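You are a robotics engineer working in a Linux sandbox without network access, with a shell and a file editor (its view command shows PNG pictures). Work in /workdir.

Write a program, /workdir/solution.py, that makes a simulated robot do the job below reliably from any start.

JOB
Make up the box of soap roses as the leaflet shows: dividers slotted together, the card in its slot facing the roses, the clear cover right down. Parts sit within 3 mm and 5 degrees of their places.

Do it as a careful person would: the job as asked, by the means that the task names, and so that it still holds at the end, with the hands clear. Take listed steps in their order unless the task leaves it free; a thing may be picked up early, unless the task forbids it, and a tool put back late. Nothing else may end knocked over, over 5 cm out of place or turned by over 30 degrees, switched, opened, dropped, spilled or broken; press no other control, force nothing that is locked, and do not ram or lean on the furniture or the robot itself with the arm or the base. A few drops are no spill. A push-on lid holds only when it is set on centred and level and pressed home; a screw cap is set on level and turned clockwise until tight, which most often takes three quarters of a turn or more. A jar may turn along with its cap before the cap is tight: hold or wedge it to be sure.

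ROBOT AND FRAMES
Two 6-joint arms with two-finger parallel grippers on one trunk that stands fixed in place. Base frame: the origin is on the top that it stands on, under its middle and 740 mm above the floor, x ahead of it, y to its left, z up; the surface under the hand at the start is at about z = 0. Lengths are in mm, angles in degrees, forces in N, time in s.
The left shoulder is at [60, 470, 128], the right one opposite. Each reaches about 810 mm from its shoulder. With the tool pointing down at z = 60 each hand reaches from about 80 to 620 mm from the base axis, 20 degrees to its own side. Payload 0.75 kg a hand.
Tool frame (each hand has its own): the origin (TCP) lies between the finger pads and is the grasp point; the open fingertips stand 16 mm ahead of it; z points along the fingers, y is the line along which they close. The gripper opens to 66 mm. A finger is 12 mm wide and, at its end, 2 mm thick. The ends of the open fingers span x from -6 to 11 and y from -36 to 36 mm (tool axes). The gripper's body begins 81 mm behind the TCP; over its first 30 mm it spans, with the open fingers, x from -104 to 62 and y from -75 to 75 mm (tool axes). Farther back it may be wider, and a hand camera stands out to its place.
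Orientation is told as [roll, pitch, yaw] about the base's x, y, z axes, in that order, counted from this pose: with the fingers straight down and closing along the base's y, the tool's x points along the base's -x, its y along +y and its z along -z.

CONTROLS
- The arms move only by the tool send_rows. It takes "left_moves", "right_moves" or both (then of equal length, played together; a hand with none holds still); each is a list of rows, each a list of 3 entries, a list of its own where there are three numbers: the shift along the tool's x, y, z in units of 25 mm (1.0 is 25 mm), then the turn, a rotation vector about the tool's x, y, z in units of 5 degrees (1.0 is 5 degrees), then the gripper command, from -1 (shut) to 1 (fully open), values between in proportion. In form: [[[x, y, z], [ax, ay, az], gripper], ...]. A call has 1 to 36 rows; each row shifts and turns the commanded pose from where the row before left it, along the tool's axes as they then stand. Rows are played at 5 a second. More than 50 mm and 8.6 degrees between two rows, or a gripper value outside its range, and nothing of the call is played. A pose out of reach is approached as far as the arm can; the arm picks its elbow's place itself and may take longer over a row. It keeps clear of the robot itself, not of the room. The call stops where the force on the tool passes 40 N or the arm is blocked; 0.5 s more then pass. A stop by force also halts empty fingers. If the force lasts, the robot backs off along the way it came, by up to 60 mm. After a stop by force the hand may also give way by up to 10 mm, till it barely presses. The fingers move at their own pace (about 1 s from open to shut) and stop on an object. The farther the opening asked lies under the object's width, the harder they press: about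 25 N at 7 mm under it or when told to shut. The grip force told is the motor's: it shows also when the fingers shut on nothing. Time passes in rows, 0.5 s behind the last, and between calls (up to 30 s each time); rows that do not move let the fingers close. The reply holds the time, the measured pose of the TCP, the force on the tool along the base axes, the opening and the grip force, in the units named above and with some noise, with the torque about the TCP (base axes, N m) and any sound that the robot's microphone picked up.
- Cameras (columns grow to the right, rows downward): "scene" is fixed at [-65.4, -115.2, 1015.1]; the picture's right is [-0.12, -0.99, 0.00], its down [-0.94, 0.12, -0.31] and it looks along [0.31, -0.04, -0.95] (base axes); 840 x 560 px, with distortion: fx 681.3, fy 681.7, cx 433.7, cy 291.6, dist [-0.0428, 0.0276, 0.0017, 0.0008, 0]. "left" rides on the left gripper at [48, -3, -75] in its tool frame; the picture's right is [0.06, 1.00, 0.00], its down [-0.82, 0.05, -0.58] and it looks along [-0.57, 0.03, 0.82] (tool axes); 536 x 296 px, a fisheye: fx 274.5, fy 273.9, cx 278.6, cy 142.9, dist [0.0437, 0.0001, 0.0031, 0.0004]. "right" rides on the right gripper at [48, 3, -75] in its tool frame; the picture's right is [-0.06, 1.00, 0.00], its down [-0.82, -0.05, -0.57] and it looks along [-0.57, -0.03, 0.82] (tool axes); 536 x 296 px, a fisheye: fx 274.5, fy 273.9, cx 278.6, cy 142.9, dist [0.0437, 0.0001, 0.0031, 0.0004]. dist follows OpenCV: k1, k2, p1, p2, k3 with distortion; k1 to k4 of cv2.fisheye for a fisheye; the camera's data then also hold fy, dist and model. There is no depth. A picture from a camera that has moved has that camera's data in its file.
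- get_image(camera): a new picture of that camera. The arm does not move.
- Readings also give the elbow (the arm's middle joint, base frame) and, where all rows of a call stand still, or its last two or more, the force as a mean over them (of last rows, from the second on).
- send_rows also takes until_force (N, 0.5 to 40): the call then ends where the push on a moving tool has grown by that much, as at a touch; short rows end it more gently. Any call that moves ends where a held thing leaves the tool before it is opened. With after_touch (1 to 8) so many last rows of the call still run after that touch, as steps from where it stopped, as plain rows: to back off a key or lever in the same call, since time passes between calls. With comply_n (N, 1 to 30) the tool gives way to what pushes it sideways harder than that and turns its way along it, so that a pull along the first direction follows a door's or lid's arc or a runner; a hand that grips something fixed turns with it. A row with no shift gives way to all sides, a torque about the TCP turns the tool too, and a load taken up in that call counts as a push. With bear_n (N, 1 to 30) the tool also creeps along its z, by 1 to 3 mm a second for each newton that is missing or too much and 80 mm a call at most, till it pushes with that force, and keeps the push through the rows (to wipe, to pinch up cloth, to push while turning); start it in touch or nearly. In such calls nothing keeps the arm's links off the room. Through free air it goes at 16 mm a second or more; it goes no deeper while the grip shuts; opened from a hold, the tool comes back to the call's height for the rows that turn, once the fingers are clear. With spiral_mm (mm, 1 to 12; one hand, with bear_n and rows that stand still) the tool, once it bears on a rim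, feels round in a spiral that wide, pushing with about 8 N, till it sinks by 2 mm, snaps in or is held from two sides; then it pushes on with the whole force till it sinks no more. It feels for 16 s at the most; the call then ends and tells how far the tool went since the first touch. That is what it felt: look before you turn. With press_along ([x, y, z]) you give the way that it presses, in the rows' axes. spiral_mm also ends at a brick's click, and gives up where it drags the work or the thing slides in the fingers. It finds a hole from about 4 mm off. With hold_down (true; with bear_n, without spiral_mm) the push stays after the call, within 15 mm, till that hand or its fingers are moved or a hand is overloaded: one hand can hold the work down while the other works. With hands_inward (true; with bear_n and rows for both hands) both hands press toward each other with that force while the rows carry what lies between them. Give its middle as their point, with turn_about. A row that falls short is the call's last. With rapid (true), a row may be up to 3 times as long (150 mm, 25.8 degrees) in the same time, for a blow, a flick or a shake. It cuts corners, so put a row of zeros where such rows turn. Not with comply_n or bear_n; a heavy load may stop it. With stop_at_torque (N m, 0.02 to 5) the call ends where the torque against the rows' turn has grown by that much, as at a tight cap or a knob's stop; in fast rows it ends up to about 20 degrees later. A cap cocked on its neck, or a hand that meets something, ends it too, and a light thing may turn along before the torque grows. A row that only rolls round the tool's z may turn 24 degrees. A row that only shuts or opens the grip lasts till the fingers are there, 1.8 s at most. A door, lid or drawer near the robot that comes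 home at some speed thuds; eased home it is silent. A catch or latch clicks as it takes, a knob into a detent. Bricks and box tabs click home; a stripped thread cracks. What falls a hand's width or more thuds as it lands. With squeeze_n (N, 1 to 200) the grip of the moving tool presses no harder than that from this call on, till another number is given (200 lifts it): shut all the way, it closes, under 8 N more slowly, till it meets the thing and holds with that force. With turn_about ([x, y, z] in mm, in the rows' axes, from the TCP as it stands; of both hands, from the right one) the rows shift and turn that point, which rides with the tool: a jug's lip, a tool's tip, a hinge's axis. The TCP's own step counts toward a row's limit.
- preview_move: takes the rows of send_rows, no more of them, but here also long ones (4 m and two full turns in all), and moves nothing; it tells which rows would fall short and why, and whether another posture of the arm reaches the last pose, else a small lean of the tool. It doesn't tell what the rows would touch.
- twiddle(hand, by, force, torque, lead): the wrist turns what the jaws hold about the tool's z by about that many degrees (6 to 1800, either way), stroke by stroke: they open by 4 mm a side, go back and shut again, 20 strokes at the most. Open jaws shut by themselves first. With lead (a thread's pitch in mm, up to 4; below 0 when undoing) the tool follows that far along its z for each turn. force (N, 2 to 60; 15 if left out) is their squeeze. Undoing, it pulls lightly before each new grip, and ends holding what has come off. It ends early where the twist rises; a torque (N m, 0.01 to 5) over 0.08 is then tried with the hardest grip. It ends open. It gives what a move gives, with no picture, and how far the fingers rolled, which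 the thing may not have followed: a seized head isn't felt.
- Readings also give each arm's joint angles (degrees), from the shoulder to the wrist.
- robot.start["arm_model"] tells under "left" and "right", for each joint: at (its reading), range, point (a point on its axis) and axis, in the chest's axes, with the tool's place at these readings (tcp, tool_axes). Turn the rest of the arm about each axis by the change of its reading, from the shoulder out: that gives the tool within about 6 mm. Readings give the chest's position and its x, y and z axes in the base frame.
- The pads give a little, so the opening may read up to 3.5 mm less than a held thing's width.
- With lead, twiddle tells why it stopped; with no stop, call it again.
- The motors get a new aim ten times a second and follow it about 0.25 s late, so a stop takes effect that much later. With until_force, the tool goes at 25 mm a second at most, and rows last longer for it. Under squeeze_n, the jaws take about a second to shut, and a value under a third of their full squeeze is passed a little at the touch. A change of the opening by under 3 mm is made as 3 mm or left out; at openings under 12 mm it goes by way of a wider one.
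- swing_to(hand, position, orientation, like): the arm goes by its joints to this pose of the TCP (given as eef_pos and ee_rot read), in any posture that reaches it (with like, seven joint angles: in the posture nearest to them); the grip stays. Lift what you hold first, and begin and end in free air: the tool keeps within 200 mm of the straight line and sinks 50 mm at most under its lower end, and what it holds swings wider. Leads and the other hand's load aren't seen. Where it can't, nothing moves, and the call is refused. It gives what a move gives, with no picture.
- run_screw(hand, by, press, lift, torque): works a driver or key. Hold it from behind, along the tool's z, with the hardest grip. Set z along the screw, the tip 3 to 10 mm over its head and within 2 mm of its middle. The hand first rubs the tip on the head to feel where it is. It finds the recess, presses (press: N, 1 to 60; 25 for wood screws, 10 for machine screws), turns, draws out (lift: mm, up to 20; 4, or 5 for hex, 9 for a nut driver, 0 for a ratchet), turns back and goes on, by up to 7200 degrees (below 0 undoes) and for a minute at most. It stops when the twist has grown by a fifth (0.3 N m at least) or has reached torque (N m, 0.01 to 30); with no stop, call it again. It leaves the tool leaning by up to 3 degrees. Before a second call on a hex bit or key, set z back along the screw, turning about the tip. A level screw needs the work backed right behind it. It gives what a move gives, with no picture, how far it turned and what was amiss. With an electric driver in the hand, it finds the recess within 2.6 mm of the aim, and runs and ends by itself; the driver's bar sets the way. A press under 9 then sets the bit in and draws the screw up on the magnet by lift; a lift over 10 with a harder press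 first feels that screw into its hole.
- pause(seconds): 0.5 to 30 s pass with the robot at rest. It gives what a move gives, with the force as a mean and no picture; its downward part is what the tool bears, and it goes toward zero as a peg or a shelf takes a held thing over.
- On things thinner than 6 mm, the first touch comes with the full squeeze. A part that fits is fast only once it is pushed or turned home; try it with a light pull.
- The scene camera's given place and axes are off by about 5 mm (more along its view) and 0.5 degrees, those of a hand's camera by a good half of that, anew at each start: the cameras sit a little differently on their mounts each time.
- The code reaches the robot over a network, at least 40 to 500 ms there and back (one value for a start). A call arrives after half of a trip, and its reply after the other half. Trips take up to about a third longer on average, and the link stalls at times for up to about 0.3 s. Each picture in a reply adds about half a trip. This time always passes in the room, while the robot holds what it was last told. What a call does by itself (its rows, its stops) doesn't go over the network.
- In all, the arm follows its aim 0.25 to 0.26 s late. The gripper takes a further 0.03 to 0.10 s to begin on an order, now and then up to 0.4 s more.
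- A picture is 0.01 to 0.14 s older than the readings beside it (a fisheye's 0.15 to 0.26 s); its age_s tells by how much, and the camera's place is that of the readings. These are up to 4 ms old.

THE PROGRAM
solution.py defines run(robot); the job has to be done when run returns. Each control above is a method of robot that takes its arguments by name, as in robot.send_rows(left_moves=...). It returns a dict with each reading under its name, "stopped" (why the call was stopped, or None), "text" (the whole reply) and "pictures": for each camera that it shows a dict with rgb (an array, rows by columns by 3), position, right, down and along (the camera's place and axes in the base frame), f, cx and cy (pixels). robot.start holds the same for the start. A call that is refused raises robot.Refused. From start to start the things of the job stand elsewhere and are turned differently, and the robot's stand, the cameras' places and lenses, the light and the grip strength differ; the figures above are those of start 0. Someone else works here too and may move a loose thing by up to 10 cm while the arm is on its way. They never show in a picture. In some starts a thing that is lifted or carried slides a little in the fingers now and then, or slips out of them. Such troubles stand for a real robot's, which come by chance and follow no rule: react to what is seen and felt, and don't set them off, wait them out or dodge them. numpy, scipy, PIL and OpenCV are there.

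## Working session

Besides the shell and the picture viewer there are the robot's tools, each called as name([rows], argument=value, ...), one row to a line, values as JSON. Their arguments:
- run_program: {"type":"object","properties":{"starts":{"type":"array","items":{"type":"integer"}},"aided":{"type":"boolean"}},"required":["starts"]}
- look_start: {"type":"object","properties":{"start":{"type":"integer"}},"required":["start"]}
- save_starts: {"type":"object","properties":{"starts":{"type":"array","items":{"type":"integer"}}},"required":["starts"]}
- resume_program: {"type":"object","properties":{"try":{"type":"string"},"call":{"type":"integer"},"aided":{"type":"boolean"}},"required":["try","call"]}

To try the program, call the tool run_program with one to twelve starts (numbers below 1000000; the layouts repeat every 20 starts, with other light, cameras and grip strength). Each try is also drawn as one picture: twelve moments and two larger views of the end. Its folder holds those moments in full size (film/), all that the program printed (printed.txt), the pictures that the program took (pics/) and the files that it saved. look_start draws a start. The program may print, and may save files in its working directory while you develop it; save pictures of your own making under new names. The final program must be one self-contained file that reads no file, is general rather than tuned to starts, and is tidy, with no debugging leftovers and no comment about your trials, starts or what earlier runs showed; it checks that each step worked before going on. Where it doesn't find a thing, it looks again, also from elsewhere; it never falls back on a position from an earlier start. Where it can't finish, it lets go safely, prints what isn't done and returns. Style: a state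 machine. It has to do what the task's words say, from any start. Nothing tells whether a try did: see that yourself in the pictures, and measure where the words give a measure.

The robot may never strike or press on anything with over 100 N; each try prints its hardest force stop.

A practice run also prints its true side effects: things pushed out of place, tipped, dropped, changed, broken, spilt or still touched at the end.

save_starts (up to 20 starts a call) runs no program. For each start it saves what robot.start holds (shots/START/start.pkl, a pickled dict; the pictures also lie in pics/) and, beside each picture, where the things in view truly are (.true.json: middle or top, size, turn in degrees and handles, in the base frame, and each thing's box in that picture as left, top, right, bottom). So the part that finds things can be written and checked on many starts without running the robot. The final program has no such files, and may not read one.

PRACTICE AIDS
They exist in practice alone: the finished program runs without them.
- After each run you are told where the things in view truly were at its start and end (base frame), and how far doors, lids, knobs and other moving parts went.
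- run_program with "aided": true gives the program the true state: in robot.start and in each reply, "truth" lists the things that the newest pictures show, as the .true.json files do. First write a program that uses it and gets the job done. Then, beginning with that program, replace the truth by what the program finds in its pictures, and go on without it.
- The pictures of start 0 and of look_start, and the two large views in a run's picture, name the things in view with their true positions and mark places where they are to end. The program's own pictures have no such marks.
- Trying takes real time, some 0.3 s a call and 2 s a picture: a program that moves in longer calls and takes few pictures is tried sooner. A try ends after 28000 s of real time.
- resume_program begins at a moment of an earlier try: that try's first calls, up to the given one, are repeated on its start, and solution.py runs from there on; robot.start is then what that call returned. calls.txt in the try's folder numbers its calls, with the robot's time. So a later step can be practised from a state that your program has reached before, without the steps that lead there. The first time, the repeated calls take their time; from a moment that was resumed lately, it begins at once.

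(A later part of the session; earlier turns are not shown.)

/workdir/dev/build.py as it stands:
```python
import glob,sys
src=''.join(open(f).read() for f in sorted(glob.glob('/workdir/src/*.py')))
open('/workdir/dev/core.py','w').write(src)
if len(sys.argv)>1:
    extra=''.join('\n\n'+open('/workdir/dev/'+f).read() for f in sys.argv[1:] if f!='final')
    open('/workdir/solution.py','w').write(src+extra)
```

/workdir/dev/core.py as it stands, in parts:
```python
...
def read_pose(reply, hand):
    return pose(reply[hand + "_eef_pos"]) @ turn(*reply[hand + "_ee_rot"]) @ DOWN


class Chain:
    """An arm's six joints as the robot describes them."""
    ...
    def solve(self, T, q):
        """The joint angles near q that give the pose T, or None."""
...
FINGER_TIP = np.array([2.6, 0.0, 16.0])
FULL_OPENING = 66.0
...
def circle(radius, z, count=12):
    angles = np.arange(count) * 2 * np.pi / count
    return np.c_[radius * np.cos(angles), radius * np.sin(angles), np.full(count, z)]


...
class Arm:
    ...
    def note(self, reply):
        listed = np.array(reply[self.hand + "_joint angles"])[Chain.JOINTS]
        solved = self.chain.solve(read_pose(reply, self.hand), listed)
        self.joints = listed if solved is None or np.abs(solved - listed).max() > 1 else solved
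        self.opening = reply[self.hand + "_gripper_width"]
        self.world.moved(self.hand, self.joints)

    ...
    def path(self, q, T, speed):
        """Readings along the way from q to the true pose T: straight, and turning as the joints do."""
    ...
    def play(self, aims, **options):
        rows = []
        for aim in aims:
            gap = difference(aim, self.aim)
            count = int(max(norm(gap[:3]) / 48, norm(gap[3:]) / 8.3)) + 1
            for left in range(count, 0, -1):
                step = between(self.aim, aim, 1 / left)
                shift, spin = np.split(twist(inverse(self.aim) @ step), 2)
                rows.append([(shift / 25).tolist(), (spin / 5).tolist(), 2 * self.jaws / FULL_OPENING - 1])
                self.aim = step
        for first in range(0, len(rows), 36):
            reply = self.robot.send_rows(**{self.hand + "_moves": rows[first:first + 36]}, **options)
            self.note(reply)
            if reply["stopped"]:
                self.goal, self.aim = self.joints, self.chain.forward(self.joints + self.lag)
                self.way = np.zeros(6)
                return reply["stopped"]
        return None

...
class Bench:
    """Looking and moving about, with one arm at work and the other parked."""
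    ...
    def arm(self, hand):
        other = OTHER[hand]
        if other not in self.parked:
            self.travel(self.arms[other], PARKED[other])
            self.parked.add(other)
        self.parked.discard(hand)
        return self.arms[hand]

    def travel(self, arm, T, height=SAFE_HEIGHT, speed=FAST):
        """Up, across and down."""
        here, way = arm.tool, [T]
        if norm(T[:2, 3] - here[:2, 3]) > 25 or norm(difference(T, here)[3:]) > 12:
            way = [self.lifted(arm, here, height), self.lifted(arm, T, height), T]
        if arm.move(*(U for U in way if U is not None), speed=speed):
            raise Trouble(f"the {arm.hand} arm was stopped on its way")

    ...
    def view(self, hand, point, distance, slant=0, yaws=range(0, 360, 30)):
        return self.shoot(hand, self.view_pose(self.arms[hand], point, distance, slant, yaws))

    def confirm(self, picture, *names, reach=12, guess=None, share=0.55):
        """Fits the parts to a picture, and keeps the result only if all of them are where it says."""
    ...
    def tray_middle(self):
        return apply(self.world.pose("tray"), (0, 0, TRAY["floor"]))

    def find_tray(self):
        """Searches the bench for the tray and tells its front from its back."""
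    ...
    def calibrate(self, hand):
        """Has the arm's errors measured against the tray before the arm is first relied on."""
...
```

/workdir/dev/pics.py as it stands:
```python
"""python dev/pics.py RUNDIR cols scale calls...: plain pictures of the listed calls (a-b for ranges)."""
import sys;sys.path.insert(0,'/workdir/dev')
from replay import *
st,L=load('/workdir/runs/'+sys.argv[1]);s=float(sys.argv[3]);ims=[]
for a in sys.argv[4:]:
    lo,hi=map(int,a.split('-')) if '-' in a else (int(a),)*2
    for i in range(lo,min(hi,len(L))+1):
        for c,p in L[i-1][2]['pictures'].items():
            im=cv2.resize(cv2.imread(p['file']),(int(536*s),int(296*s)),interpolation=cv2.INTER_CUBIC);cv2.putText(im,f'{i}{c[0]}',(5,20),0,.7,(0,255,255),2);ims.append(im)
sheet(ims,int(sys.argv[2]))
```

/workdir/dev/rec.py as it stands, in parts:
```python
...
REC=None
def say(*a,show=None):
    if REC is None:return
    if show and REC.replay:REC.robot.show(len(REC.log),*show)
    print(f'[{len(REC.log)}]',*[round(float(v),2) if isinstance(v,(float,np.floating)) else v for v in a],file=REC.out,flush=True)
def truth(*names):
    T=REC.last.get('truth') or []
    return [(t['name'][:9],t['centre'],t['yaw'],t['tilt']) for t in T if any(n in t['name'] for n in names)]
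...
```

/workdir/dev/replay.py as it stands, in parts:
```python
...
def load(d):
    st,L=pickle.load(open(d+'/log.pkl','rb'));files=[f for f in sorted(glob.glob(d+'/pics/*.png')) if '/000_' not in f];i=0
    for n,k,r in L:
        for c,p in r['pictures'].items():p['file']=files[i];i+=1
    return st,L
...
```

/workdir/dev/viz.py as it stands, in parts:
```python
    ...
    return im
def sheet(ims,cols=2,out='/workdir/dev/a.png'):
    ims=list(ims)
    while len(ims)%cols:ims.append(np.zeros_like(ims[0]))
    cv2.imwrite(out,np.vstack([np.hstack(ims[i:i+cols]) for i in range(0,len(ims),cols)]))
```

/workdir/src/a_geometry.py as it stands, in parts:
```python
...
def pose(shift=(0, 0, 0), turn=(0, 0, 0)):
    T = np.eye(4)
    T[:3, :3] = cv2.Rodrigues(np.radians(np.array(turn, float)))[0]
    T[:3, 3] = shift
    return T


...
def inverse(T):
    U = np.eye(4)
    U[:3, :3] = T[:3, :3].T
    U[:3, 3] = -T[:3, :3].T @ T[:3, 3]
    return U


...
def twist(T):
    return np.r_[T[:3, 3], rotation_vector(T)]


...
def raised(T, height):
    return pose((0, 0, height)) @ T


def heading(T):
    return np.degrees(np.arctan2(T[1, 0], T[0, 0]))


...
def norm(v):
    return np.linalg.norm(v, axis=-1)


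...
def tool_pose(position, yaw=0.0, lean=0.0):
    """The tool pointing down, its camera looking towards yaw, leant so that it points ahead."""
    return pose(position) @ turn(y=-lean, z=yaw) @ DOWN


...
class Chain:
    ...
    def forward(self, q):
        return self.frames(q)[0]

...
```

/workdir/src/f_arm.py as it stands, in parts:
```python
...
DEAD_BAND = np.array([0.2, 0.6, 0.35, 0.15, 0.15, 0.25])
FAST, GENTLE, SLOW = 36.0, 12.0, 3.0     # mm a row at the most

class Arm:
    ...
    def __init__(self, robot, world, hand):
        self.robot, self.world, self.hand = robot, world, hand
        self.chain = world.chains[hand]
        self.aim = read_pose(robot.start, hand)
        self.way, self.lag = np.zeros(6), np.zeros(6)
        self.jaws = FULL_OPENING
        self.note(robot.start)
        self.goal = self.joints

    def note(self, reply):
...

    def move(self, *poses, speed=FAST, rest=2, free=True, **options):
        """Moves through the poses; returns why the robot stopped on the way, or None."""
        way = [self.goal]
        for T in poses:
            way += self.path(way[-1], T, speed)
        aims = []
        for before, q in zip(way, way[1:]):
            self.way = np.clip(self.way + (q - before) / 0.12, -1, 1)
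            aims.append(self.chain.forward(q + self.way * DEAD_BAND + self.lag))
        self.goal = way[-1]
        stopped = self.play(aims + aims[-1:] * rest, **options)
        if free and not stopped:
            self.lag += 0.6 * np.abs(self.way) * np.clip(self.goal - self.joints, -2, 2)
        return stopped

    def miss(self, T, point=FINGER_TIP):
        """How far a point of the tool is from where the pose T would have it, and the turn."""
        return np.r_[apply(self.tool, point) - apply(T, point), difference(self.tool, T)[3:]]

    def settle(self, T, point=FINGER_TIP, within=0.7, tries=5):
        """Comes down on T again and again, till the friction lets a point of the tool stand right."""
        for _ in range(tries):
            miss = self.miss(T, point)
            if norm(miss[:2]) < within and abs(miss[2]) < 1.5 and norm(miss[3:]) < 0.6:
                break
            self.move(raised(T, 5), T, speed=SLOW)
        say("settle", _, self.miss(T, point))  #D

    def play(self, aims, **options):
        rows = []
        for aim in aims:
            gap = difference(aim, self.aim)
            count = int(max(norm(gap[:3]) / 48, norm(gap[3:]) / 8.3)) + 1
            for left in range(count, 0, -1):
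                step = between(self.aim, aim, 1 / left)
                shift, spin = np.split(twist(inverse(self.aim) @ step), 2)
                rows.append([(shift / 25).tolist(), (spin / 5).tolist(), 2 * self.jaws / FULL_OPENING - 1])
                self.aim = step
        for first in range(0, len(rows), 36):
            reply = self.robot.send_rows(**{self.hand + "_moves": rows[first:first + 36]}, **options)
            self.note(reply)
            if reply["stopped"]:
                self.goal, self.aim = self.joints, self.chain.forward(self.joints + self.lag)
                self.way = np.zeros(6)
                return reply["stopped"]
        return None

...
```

```bash
cd /workdir && cat > dev/x_fric.py <<'E'
def main(robot):
    b=Bench(robot);a=b.arm('right')
    for P in (tool_pose((420,-170,110),90),tool_pose((280,-200,110),0)):
        b.travel(a,P);A=a.aim
        for i in range(4):a.note(robot.pause(seconds=1))
        for i in range(8):a.play([raised(A,z) for z in(2,5,5,3,1,0,0,0)])
        for i in range(1,11):a.play([raised(A,-2*i)]*2)
        A=a.aim
        for ax in(0,1):
            for v in list(range(1,9))+list(range(7,-9,-1)):a.play([pose(np.eye(3)[ax]*v*.7)@A]*2)
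            A=a.aim
E
python dev/build.py rec.py x_fric.py
```

```text
(no output)
```

run_program(starts=[0])

```text
start 0: the program ran to its end; ended at 173 s after 143 calls; force stops 0; side effects: none; picture: runs/009_start0/film.png
truly, at the start (base frame, mm): gift tray middle [296.0, -169.0, 27.0], turned -91.0 degrees; long divider middle [443.0, -170.0, 23.0], turned -91.0 degrees; short divider middle [400.0, -20.0, 23.0], turned -1.0 degrees; short divider middle [401.0, 30.0, 23.0], turned -1.0 degrees; pink soap rose middle [245.0, -18.0, 30.0], turned -91.0 degrees; purple soap rose middle [246.0, 52.0, 29.0], turned -41.0 degrees; pink soap rose middle [247.0, 122.0, 30.0], turned 9.0 degrees; purple soap rose middle [317.0, 121.0, 29.0], turned 59.0 degrees; pink soap rose middle [452.0, 119.0, 30.0], turned 109.0 degrees; purple soap rose middle [385.0, 120.0, 29.0], turned 159.0 degrees; message card middle [440.0, -385.0, 38.0], turned -91.0 degrees; clear cover middle [304.0, -504.0, 52.0], turned -13.0 degrees; soap rose board middle [338.0, -169.0, 9.0], turned -91.0 degrees; soap rose leaflet middle [598.0, -96.0, 133.0], turned -91.0 degrees; kraft stock box middle [688.0, 204.0, 23.0], turned -88.0 degrees
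truly, at the end (base frame, mm): gift tray middle [296.0, -169.0, 27.0], turned -91.0 degrees; long divider middle [443.0, -170.0, 23.0], turned -91.0 degrees; short divider middle [400.0, -20.0, 23.0], turned -1.0 degrees; short divider middle [401.0, 30.0, 23.0], turned -1.0 degrees; pink soap rose middle [245.0, -18.0, 30.0], turned -91.0 degrees; purple soap rose middle [246.0, 52.0, 29.0], turned -41.0 degrees; pink soap rose middle [247.0, 122.0, 30.0], turned 9.0 degrees; purple soap rose middle [317.0, 121.0, 29.0], turned 59.0 degrees; pink soap rose middle [452.0, 119.0, 30.0], turned 109.0 degrees; purple soap rose middle [385.0, 120.0, 29.0], turned 159.0 degrees; message card middle [440.0, -385.0, 38.0], turned -91.0 degrees; clear cover middle [304.0, -504.0, 52.0], turned -13.0 degrees; soap rose board middle [338.0, -169.0, 9.0], turned -91.0 degrees; soap rose leaflet middle [598.0, -96.0, 133.0], turned -91.0 degrees
```

```bash
cd /workdir && export OMP_NUM_THREADS=1 OPENBLAS_NUM_THREADS=1 && cat > dev/t6.py <<'E'
import sys,pickle,glob;sys.path.insert(0,'dev')
from core import *
np.set_printoptions(precision=2,suppress=True,linewidth=200)
st,L=pickle.load(open(f'runs/{sys.argv[1]}/log.pkl','rb'));h=sys.argv[2];lo,hi=map(int,sys.argv[3:5])
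ch=Chain(st,h);aim=read_pose(st,h);q=ch.solve(aim,ch.zero);qm=q
R=[]
for i,(n,k,r) in enumerate(L,1):
    if n=='send_rows' and h+'_moves' in k:
        for row in k[h+'_moves']:
            aim=aim@pose(np.array(row[0])*25,np.array(row[1])*5);q=ch.solve(aim,q)
    if h+'_eef_pos' not in r:continue
    qm=ch.solve(read_pose(r,h),q)
    if lo<=i<=hi:R.append(np.r_[i,q,qm,aim[:3,3],r[h+'_eef_pos']])
R=np.array(R)
im=np.full((1000,1500,3),255,np.uint8)
for j in range(9):
    a,b=(R[:,1+j],R[:,7+j]) if j<6 else (R[:,13+j-6],R[:,16+j-6])
    x0,y0=(j%3)*500,(j//3)*333;l,u=min(a.min(),b.min()),max(a.max(),b.max());u+=1e-3
    for v,c in((a,(0,0,255)),(b,(0,0,0))):
        P=np.c_[x0+10+np.arange(len(v))*480/len(v),y0+320-(v-l)/(u-l)*295].astype(np.int32);cv2.polylines(im,[P],False,c,1)
        for p in P:cv2.circle(im,tuple(p),2,c,-1)
    cv2.putText(im,f'{j} span {u-l:.2f}',(x0+10,y0+18),0,.6,(200,0,0),1)
cv2.imwrite('dev/a.png',im)
E
python dev/t6.py 009_start0 right 2 72
```

```text
(no output)
```

View /workdir/dev/a.png

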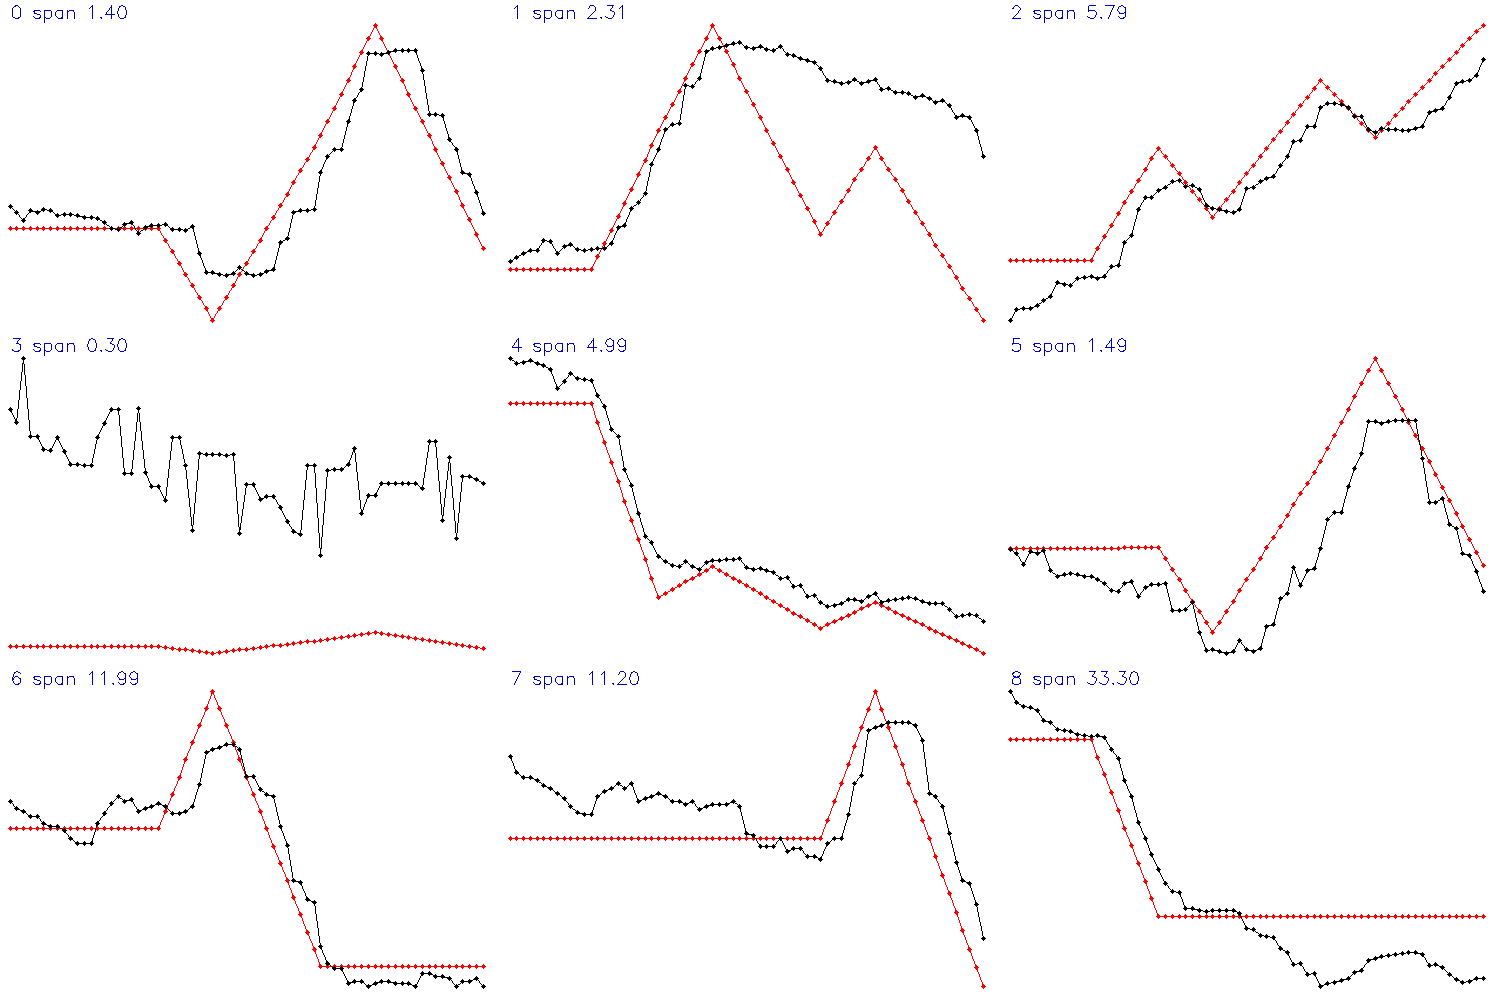

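```bash
cd /workdir && python - <<'E'
import re
s=open('src/f_arm.py').read()
s=s.replace("""        self.way, self.lag = np.zeros(6), np.zeros(6)
        self.jaws = FULL_OPENING
        self.note(robot.start)
        self.goal = self.joints
""","""        self.way, self.lag, self.band = np.zeros(6), np.zeros(6), DEAD_BAND
        self.jaws = FULL_OPENING
        self.note(robot.start)
""")
a=s.index("    def move(self");b=s.index("    def miss(self")
s=s[:a]+'''    def move(self, *poses, speed=FAST, rest=1, free=True, **options):
        """Moves through the poses; returns why the robot stopped on the way, or None."""
        way = [self.joints]
        for T in poses:
            way += self.path(way[-1], T, speed)
        aims, old = [], self.way
        for before, q in zip(way, way[1:]):
            self.way = np.clip(self.way + (q - before) / TUNE[0], -1, 1)
            aims.append(self.chain.forward(q + self.way * self.band + self.lag))
        stopped = self.play(aims + aims[-1:] * rest, **options)
        if free and not stopped:
            short = np.clip(way[-1] - self.joints, -2, 2)
            self.lag += TUNE[1] * np.abs(self.way) * short
            self.band = np.clip(self.band + TUNE[2] * self.way * short, 0.5 * DEAD_BAND, 2 * DEAD_BAND)
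        return stopped

'''+s[b:]
s=s.replace("self.goal, self.aim = self.joints, self.chain.forward(self.joints + self.lag)","self.aim = self.chain.forward(self.joints + self.lag)")
s=s.replace("FAST, GENTLE","TUNE = [0.12, 0.5, 0.2]\nFAST, GENTLE")
open('src/f_arm.py','w').write(s)
E
cat > dev/x_fric.py <<'E'
def main(robot):
    b=Bench(robot);a=b.arm('right');rng=np.random.default_rng(1)
    Ps=[tool_pose((420,-170,110),90),tool_pose((280,-200,110),0),tool_pose((380,-20,110),20),tool_pose((300,-100,110),100,20),tool_pose((430,-380,110),-60)]
    for tune in ([.12,.5,.2],[.25,.45,.15],[.25,.7,0],[.4,.35,.15],[.06,.3,.1]):
        TUNE[:]=tune;A=[];B=[]
        for P in Ps:
            b.travel(a,raised(P,15));a.move(P,speed=GENTLE);m=[a.miss(P)]
            for i in range(5):a.move(P,speed=SLOW);m.append(a.miss(P))
            A.append(m);m=[]
            for i in range(1,7):a.move(raised(P,-4*i),speed=SLOW);m.append(a.miss(raised(P,-4*i)))
            B.append(m)
        A,B=np.array(A),np.array(B);say(tune,a.band)
        for X in A,B:say(' xy',np.sqrt((X[...,:2]**2).sum(-1).mean(0)),'z',np.sqrt((X[...,2]**2).mean(0)),'rot',np.sqrt((X[...,3:]**2).sum(-1).mean(0)))
E
python dev/build.py rec.py x_fric.py
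```

```text
(no output)
```

run_program(starts=[0])

```text
start 0: the program ran to its end; ended at 507 s after 331 calls; force stops 0; side effects: none; picture: runs/010_start0/film.png
truly, at the start (base frame, mm): gift tray middle [296.0, -169.0, 27.0], turned -91.0 degrees; long divider middle [443.0, -170.0, 23.0], turned -91.0 degrees; short divider middle [400.0, -20.0, 23.0], turned -1.0 degrees; short divider middle [401.0, 30.0, 23.0], turned -1.0 degrees; pink soap rose middle [245.0, -18.0, 30.0], turned -91.0 degrees; purple soap rose middle [246.0, 52.0, 29.0], turned -41.0 degrees; pink soap rose middle [247.0, 122.0, 30.0], turned 9.0 degrees; purple soap rose middle [317.0, 121.0, 29.0], turned 59.0 degrees; pink soap rose middle [452.0, 119.0, 30.0], turned 109.0 degrees; purple soap rose middle [385.0, 120.0, 29.0], turned 159.0 degrees; message card middle [440.0, -385.0, 38.0], turned -91.0 degrees; clear cover middle [304.0, -504.0, 52.0], turned -13.0 degrees; soap rose board middle [338.0, -169.0, 9.0], turned -91.0 degrees; soap rose leaflet middle [598.0, -96.0, 133.0], turned -91.0 degrees; kraft stock box middle [688.0, 204.0, 23.0], turned -88.0 degrees
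truly, at the end (base frame, mm): gift tray middle [296.0, -169.0, 27.0], turned -91.0 degrees; long divider middle [443.0, -170.0, 23.0], turned -91.0 degrees; short divider middle [400.0, -20.0, 23.0], turned -1.0 degrees; short divider middle [401.0, 30.0, 23.0], turned -1.0 degrees; pink soap rose middle [245.0, -18.0, 30.0], turned -91.0 degrees; purple soap rose middle [246.0, 52.0, 29.0], turned -41.0 degrees; pink soap rose middle [247.0, 122.0, 30.0], turned 9.0 degrees; purple soap rose middle [317.0, 121.0, 29.0], turned 59.0 degrees; pink soap rose middle [452.0, 119.0, 30.0], turned 109.0 degrees; purple soap rose middle [385.0, 120.0, 29.0], turned 159.0 degrees; message card middle [440.0, -385.0, 38.0], turned -91.0 degrees; clear cover middle [304.0, -504.0, 52.0], turned -13.0 degrees; soap rose board middle [338.0, -169.0, 9.0], turned -91.0 degrees; soap rose leaflet middle [598.0, -96.0, 133.0], turned -91.0 degrees
```

```bash
cd /workdir && cat runs/010_start0/debug.txt
```

```text
[67] [0.12, 0.5, 0.2] [0.1  0.64 0.32 0.16 0.19 0.2 ]
[67]  xy [1.08 0.65 0.48 0.59 0.63 0.53] z [0.38 2.9  0.85 0.92 0.77 0.5 ] rot [0.35 0.28 0.27 0.24 0.34 0.15]
[67]  xy [0.8  0.76 0.6  0.9  0.84 0.61] z [0.84 1.06 1.18 0.64 0.4  0.59] rot [0.28 0.23 0.31 0.33 0.36 0.26]
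[133] [0.25, 0.45, 0.15] [0.13 0.91 0.3  0.23 0.13 0.38]
[133]  xy [1.32 1.07 0.96 0.81 1.01 1.05] z [0.87 1.01 1.03 1.3  2.28 0.44] rot [0.4  0.26 0.22 0.31 0.29 0.21]
[133]  xy [0.78 0.93 0.96 0.84 0.61 0.89] z [1.7  1.49 1.04 0.82 0.7  0.81] rot [0.4  0.29 0.24 0.23 0.17 0.31]
[199] [0.25, 0.7, 0] [0.13 0.91 0.3  0.23 0.13 0.38]
[199]  xy [1.34 0.63 0.85 0.94 0.61 0.67] z [1.12 1.61 1.12 1.08 2.28 1.4 ] rot [0.45 0.35 0.24 0.2  0.36 0.29]
[199]  xy [0.88 0.9  0.97 0.8  1.03 1.14] z [1.3  0.62 0.79 1.65 0.44 1.18] rot [0.21 0.23 0.38 0.37 0.28 0.37]
[265] [0.4, 0.35, 0.15] [0.1  1.15 0.28 0.3  0.15 0.42]
[265]  xy [1.07 1.65 1.44 1.09 1.1  0.87] z [1.91 2.32 1.67 1.09 0.81 0.79] rot [0.36 0.42 0.34 0.35 0.26 0.27]
[265]  xy [1.36 0.67 0.91 1.14 1.08 1.12] z [2.05 0.46 2.63 1.13 0.61 1.33] rot [0.41 0.21 0.47 0.35 0.23 0.28]
[331] [0.06, 0.3, 0.1] [0.14 0.83 0.32 0.27 0.18 0.2 ]
[331]  xy [1.24 0.96 0.59 0.8  0.65 0.63] z [1.41 1.72 2.31 1.3  1.88 3.01] rot [0.37 0.29 0.4  0.28 0.25 0.41]
[331]  xy [1.07 0.74 0.64 0.53 1.01 0.78] z [1.21 0.63 1.46 1.68 0.49 1.02] rot [0.28 0.28 0.21 0.22 0.3  0.29]
```

```bash
cd /workdir && python - <<'E'
s=open('src/f_arm.py').read()
s=s.replace("TUNE = [0.12, 0.5, 0.2]\n","").replace("TUNE[0]","0.12").replace("TUNE[1]","0.5").replace("TUNE[2]","0.2").replace("aims, old = [], self.way","aims = []")
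a=s.index("    def settle(self");b=s.index("    def play(self")
s=s[:a]+'''    def settle(self, T, point=FINGER_TIP, within=0.7, tries=6):
        """Nudges the arm against its friction till a point of the tool stands where T would have it."""
        for _ in range(tries):
            miss = self.miss(T, point)
            if norm(miss[:2]) < within and abs(miss[2]) < 1.5 and norm(miss[3:]) < 0.6:
                break
            self.move(T, speed=SLOW)

'''+s[b:]
open('src/f_arm.py','w').write(s)
import json
for s_ in (1,0):
  for t in json.load(open(f'shots/{s_}/pics/000_scene.true.json'))['things']:
    if any(k in t['name'] for k in('cover','card','tray')) or t['name'].startswith('pink'):print(t)
E
cat > dev/x_look.py <<'E'
def seen(w,name,k=0):
    T=REC.truths;tr=[t for t in T if t['name']=='gift tray'][0];t=[t for t in T if name in t['name']][k]
    return w.pose('tray')@inverse(pose((*tr['centre'][:2],9),(0,0,tr['yaw'])))@pose((*t['centre'][:2],9),(0,0,t['yaw']))
def main(robot):
    REC.truths=robot.start['truth']
    b=Bench(robot);w=b.world;b.find_tray();say(truth('tray'))
    C=seen(w,'cover');say(twist(C));y0=heading(C)
    for d,sl,yaws in ((300,0,[y0,y0+180]),(300,0,[y0+90,y0-90]),(190,10,[y0,y0+180]),(190,10,[y0+90,y0-90]),(250,40,range(0,360,30)),(200,55,[y0,y0+180]),(200,55,[y0+90,y0-90]),(230,45,[y0+45,y0-135]),(230,45,[y0-45,y0+135])):
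        try:p=b.view('right',C[:3,3]+(0,0,65),d,sl,yaws);say(d,sl,twist(p.camera))
        except Trouble as e:say(e)
    b.confirm(b.view('right',b.tray_middle(),260,20),'tray')
    C=seen(w,'card');say(twist(C))
    for d,sl,yaws in ((250,35,[0]),(170,45,[20]),(170,30,[60,-60]),(150,15,[90,-90])):
        try:p=b.view('right',C[:3,3]+(0,0,30),d,sl,yaws);say(d,sl,twist(p.camera))
        except Trouble as e:say(e)
    b.calibrate('left')
    for k in('pink','purple'):
        C=seen(w,k);say(twist(C))
        for d,sl,yaws in ((150,0,[0,-30]),(150,35,[0,-30]),(150,60,[-60])):
            try:p=b.view('left',C[:3,3]+(0,0,25),d,sl,yaws);say(d,sl,twist(p.camera))
            except Trouble as e:say(e)
E
python dev/build.py rec.py x_look.py
```

```text
{'name': 'gift tray', 'centre': [267.0, -125.0, 27.0], 'size': [204.0, 148.0, 36.0], 'yaw': 40.0, 'tilt': 0, 'foot_top_z': [9.0, 45.0], 'box': [411, 287, 521, 450]}
{'name': 'pink soap rose', 'centre': [255.0, 72.0, 30.0], 'size': [46.0, 46.0, 41.0], 'yaw': -92.0, 'tilt': 0, 'foot_top_z': [9.0, 50.0], 'box': [385, 242, 417, 275]}
{'name': 'pink soap rose', 'centre': [260.0, 212.0, 30.0], 'size': [46.0, 46.0, 41.0], 'yaw': 8.0, 'tilt': 0, 'foot_top_z': [9.0, 50.0], 'box': [339, 169, 371, 201]}
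{'name': 'pink soap rose', 'centre': [465.0, 204.0, 30.0], 'size': [46.0, 46.0, 41.0], 'yaw': 108.0, 'tilt': 0, 'foot_top_z': [9.0, 50.0], 'box': [455, 109, 486, 141]}
{'name': 'message card', 'centre': [441.0, -300.0, 38.0], 'size': [72.0, 1.0, 58.0], 'yaw': -92.0, 'tilt': 3, 'foot_top_z': [9.0, 67.0], 'box': [636, 378, 677, 428]}
{'name': 'clear cover', 'centre': [298.0, -368.0, 52.0], 'size': [200.0, 144.0, 87.0], 'yaw': 180.0, 'tilt': 0, 'foot_top_z': [9.0, 96.0], 'box': [524, 414, 705, 590]}
{'name': 'gift tray', 'centre': [296.0, -169.0, 27.0], 'size': [204.0, 148.0, 36.0], 'yaw': -91.0, 'tilt': 0, 'foot_top_z': [9.0, 45.0], 'box': [372, 214, 513, 321]}
{'name': 'pink soap rose', 'centre': [245.0, -18.0, 30.0], 'size': [46.0, 46.0, 41.0], 'yaw': -91.0, 'tilt': 0, 'foot_top_z': [9.0, 50.0], 'box': [329, 291, 360, 322]}
{'name': 'pink soap rose', 'centre': [247.0, 122.0, 30.0], 'size': [46.0, 46.0, 41.0], 'yaw': 9.0, 'tilt': 0, 'foot_top_z': [9.0, 50.0], 'box': [234, 300, 267, 332]}
{'name': 'pink soap rose', 'centre': [452.0, 119.0, 30.0], 'size': [46.0, 46.0, 41.0], 'yaw': 109.0, 'tilt': 0, 'foot_top_z': [9.0, 50.0], 'box': [233, 178, 263, 209]}
{'name': 'message card', 'centre': [440.0, -385.0, 38.0], 'size': [72.0, 1.0, 58.0], 'yaw': -91.0, 'tilt': 3, 'foot_top_z': [9.0, 67.0]}
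{'name': 'clear cover', 'centre': [304.0, -504.0, 52.0], 'size': [200.0, 144.0, 87.0], 'yaw': -13.0, 'tilt': 6, 'foot_top_z': [0.0, 104.0], 'box': [601, 159, 710, 305]}
```

run_program(starts=[1], aided=true)

```text
start 1: the program ran to its end; ended at 157 s after 56 calls; force stops 0; side effects: sp pink2 is still touched; picture: runs/011_start1/film.png
truly, at the start (base frame, mm): gift tray middle [267.0, -125.0, 27.0], turned 40.0 degrees; long divider middle [450.0, -85.0, 23.0], turned -92.0 degrees; short divider middle [410.0, 66.0, 23.0], turned -2.0 degrees; short divider middle [412.0, 116.0, 23.0], turned -2.0 degrees; pink soap rose middle [255.0, 72.0, 30.0], turned -92.0 degrees; purple soap rose middle [258.0, 142.0, 29.0], turned -42.0 degrees; pink soap rose middle [260.0, 212.0, 30.0], turned 8.0 degrees; purple soap rose middle [330.0, 209.0, 29.0], turned 58.0 degrees; pink soap rose middle [465.0, 204.0, 30.0], turned 108.0 degrees; purple soap rose middle [398.0, 207.0, 29.0], turned 158.0 degrees; message card middle [441.0, -300.0, 38.0], turned -92.0 degrees; clear cover middle [298.0, -368.0, 52.0], turned 180.0 degrees; soap rose board middle [345.0, -82.0, 9.0], turned -92.0 degrees; soap rose leaflet middle [613.0, -53.0, 133.0], turned -89.0 degrees; kraft stock box middle [688.0, 304.0, 23.0], turned -88.0 degrees; kraft stock box middle [688.0, 396.0, 23.0], turned -94.0 degrees
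truly, at the end (base frame, mm): gift tray middle [267.0, -125.0, 27.0], turned 40.0 degrees; long divider middle [450.0, -85.0, 23.0], turned -92.0 degrees; short divider middle [410.0, 66.0, 23.0], turned -2.0 degrees; short divider middle [412.0, 116.0, 23.0], turned -2.0 degrees; pink soap rose middle [255.0, 72.0, 30.0], turned -92.0 degrees; purple soap rose middle [258.0, 143.0, 29.0], turned -42.0 degrees; pink soap rose middle [260.0, 211.0, 30.0], turned 8.0 degrees; purple soap rose middle [330.0, 209.0, 29.0], turned 58.0 degrees; pink soap rose middle [465.0, 204.0, 30.0], turned 108.0 degrees; purple soap rose middle [398.0, 207.0, 29.0], turned 158.0 degrees; message card middle [441.0, -300.0, 38.0], turned -92.0 degrees; clear cover middle [298.0, -368.0, 52.0], turned 180.0 degrees; soap rose board middle [345.0, -82.0, 9.0], turned -92.0 degrees; soap rose leaflet middle [613.0, -53.0, 133.0], turned -89.0 degrees
```

```bash
cd /workdir && cat runs/011_start1/debug.txt; python dev/pics.py 011_start1 3 1.2 8-27
```

```text
[3] tray search 1.09 [ 270. -124.    9.    0.    0.   36.]
[7] tray 585/698 432/699 [ 266.45 -129.8     9.     -0.01   -0.     39.62]
[7] [('gift tray', [267.0, -125.0, 27.0], 40.0, 0)]
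[7] [ 295.85 -373.      9.03   -0.      0.01  179.62]
[10] 300 0 [ 291.92 -374.25  376.27  121.37 -128.98  -10.7 ]
[12] 300 0 [ 297.3  -371.54  373.14    5.16  177.22   10.98]
[14] 190 10 [ 264.58 -374.42  261.64  121.15  114.17   15.84]
[16] 190 10 [ 298.88 -403.72  260.33    5.49  176.11   26.76]
[18] 250 40 [ 297.55 -534.55  262.89    5.5   163.88   72.89]
[21] 200 55 [ 132.85 -373.16  191.57   92.59   84.04   54.46]
[23] 200 55 [ 294.89 -207.99  188.84  117.47   -4.48   -0.43]
[26] 230 45 [ 181.8  -489.13  236.69   60.91  131.88   66.61]
[29] 230 45 [ 179.56 -258.14  237.72  121.03   44.35   23.97]
[31] confirm True {'tray': 248/274}
[31] [ 440.98 -308.14    9.03   -0.     -0.01  -92.77]
[33] 250 35 [ 300.41 -309.76  243.15  106.17   98.88   38.62]
[35] 170 45 [ 330.34 -350.02  161.59   84.62  111.27   55.78]
[37] 170 30 [ 389.8  -401.77  169.23   45.12  147.85   65.41]
[39] 150 15 [ 442.62 -345.21  185.61    5.14  174.32   34.09]
[42] confirm True {'tray': 295/306}
[44] confirm True {'tray': 205/231}
[44] [250.16  70.33   8.92  -0.02  -0.02 -91.73]
[46] 150 0 [251.56  68.51 182.5  148.57  90.84   8.45]
[48] 150 35 [177.13 111.2  154.05 120.    74.73  29.01]
[50] 150 60 [185.32 179.22 107.41 108.63  33.28  20.26]
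[50] [252.94 140.13   8.89  -0.02  -0.01 -41.74]
[52] 150 0 [253.44 135.08 180.67 149.17  91.4    7.65]
[54] 150 35 [178.06 181.95 153.59 120.35  74.43  28.62]
[56] 150 60 [188.02 248.17 107.93 108.56  32.89  20.12]
```

View /workdir/dev/a.png

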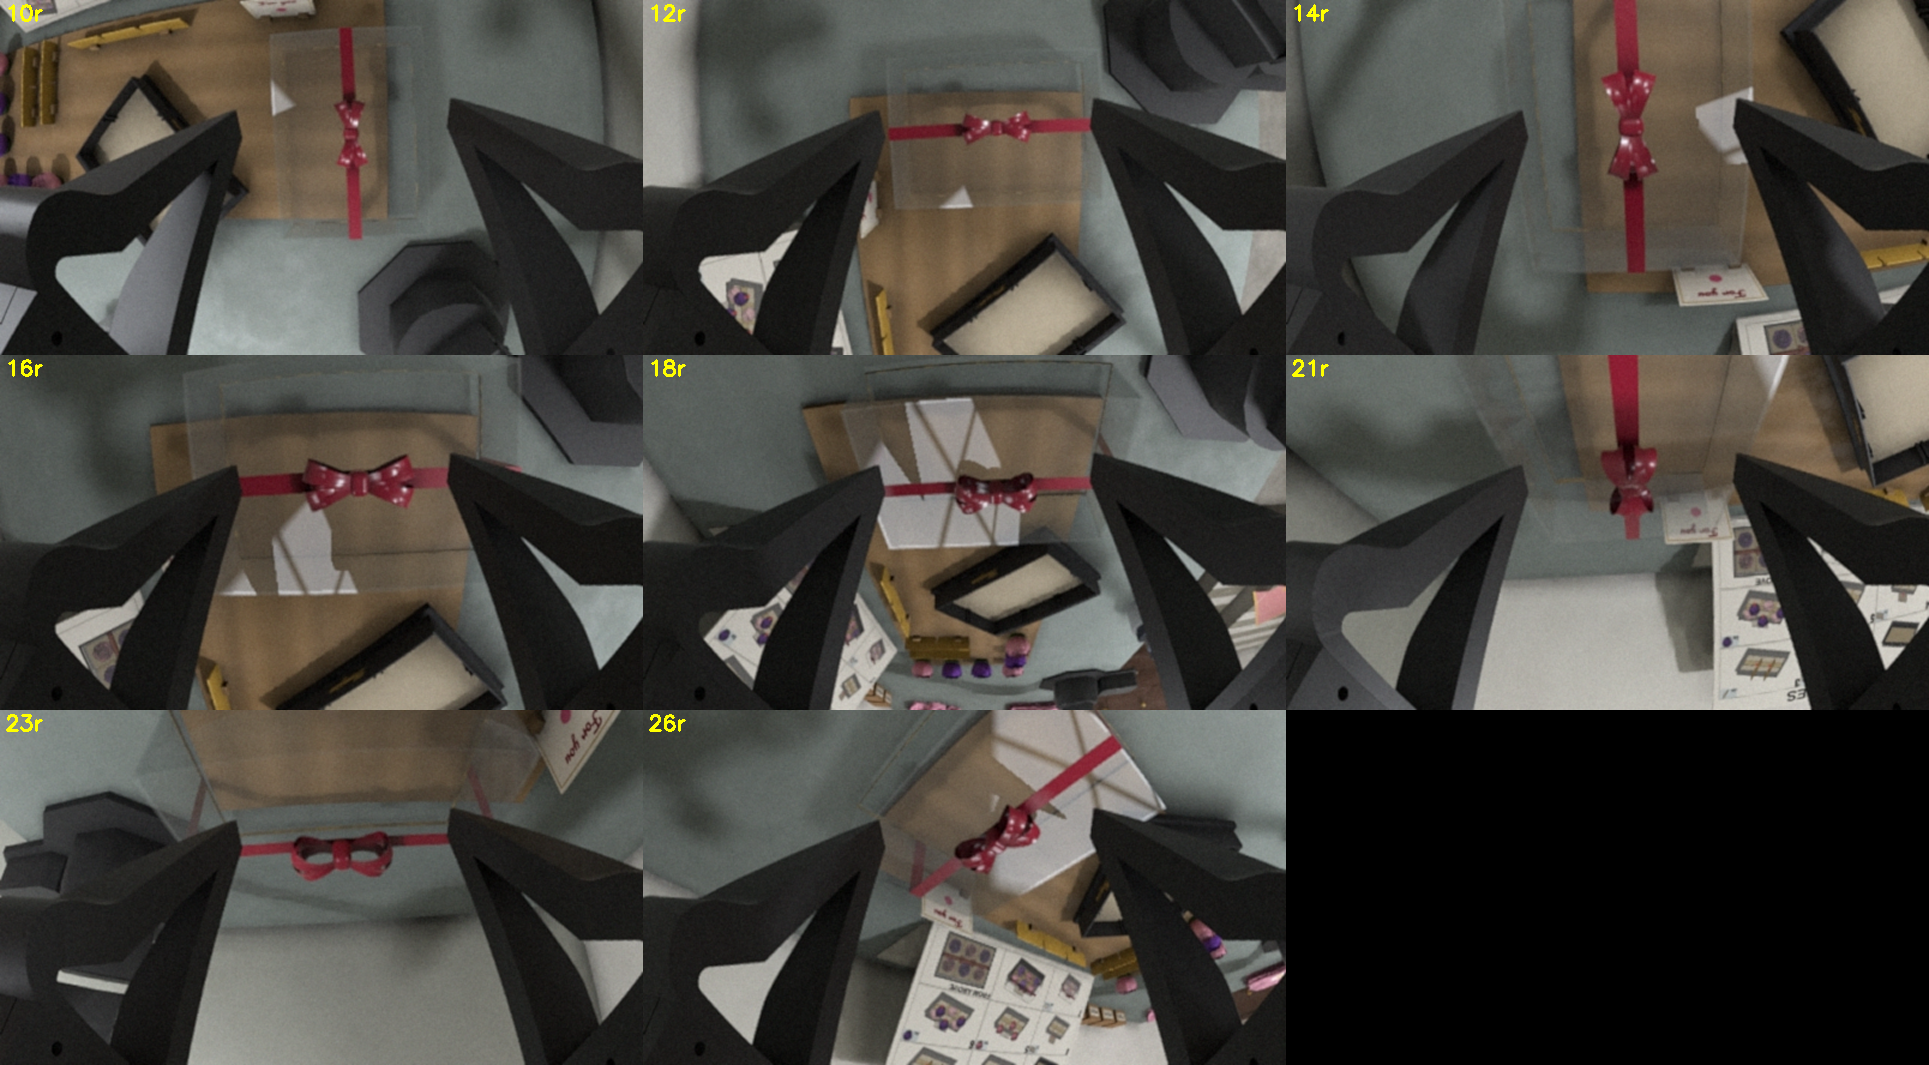

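```bash
cd /workdir && python dev/pics.py 011_start1 3 1.2 32-39 45-54
```

```text
(no output)
```

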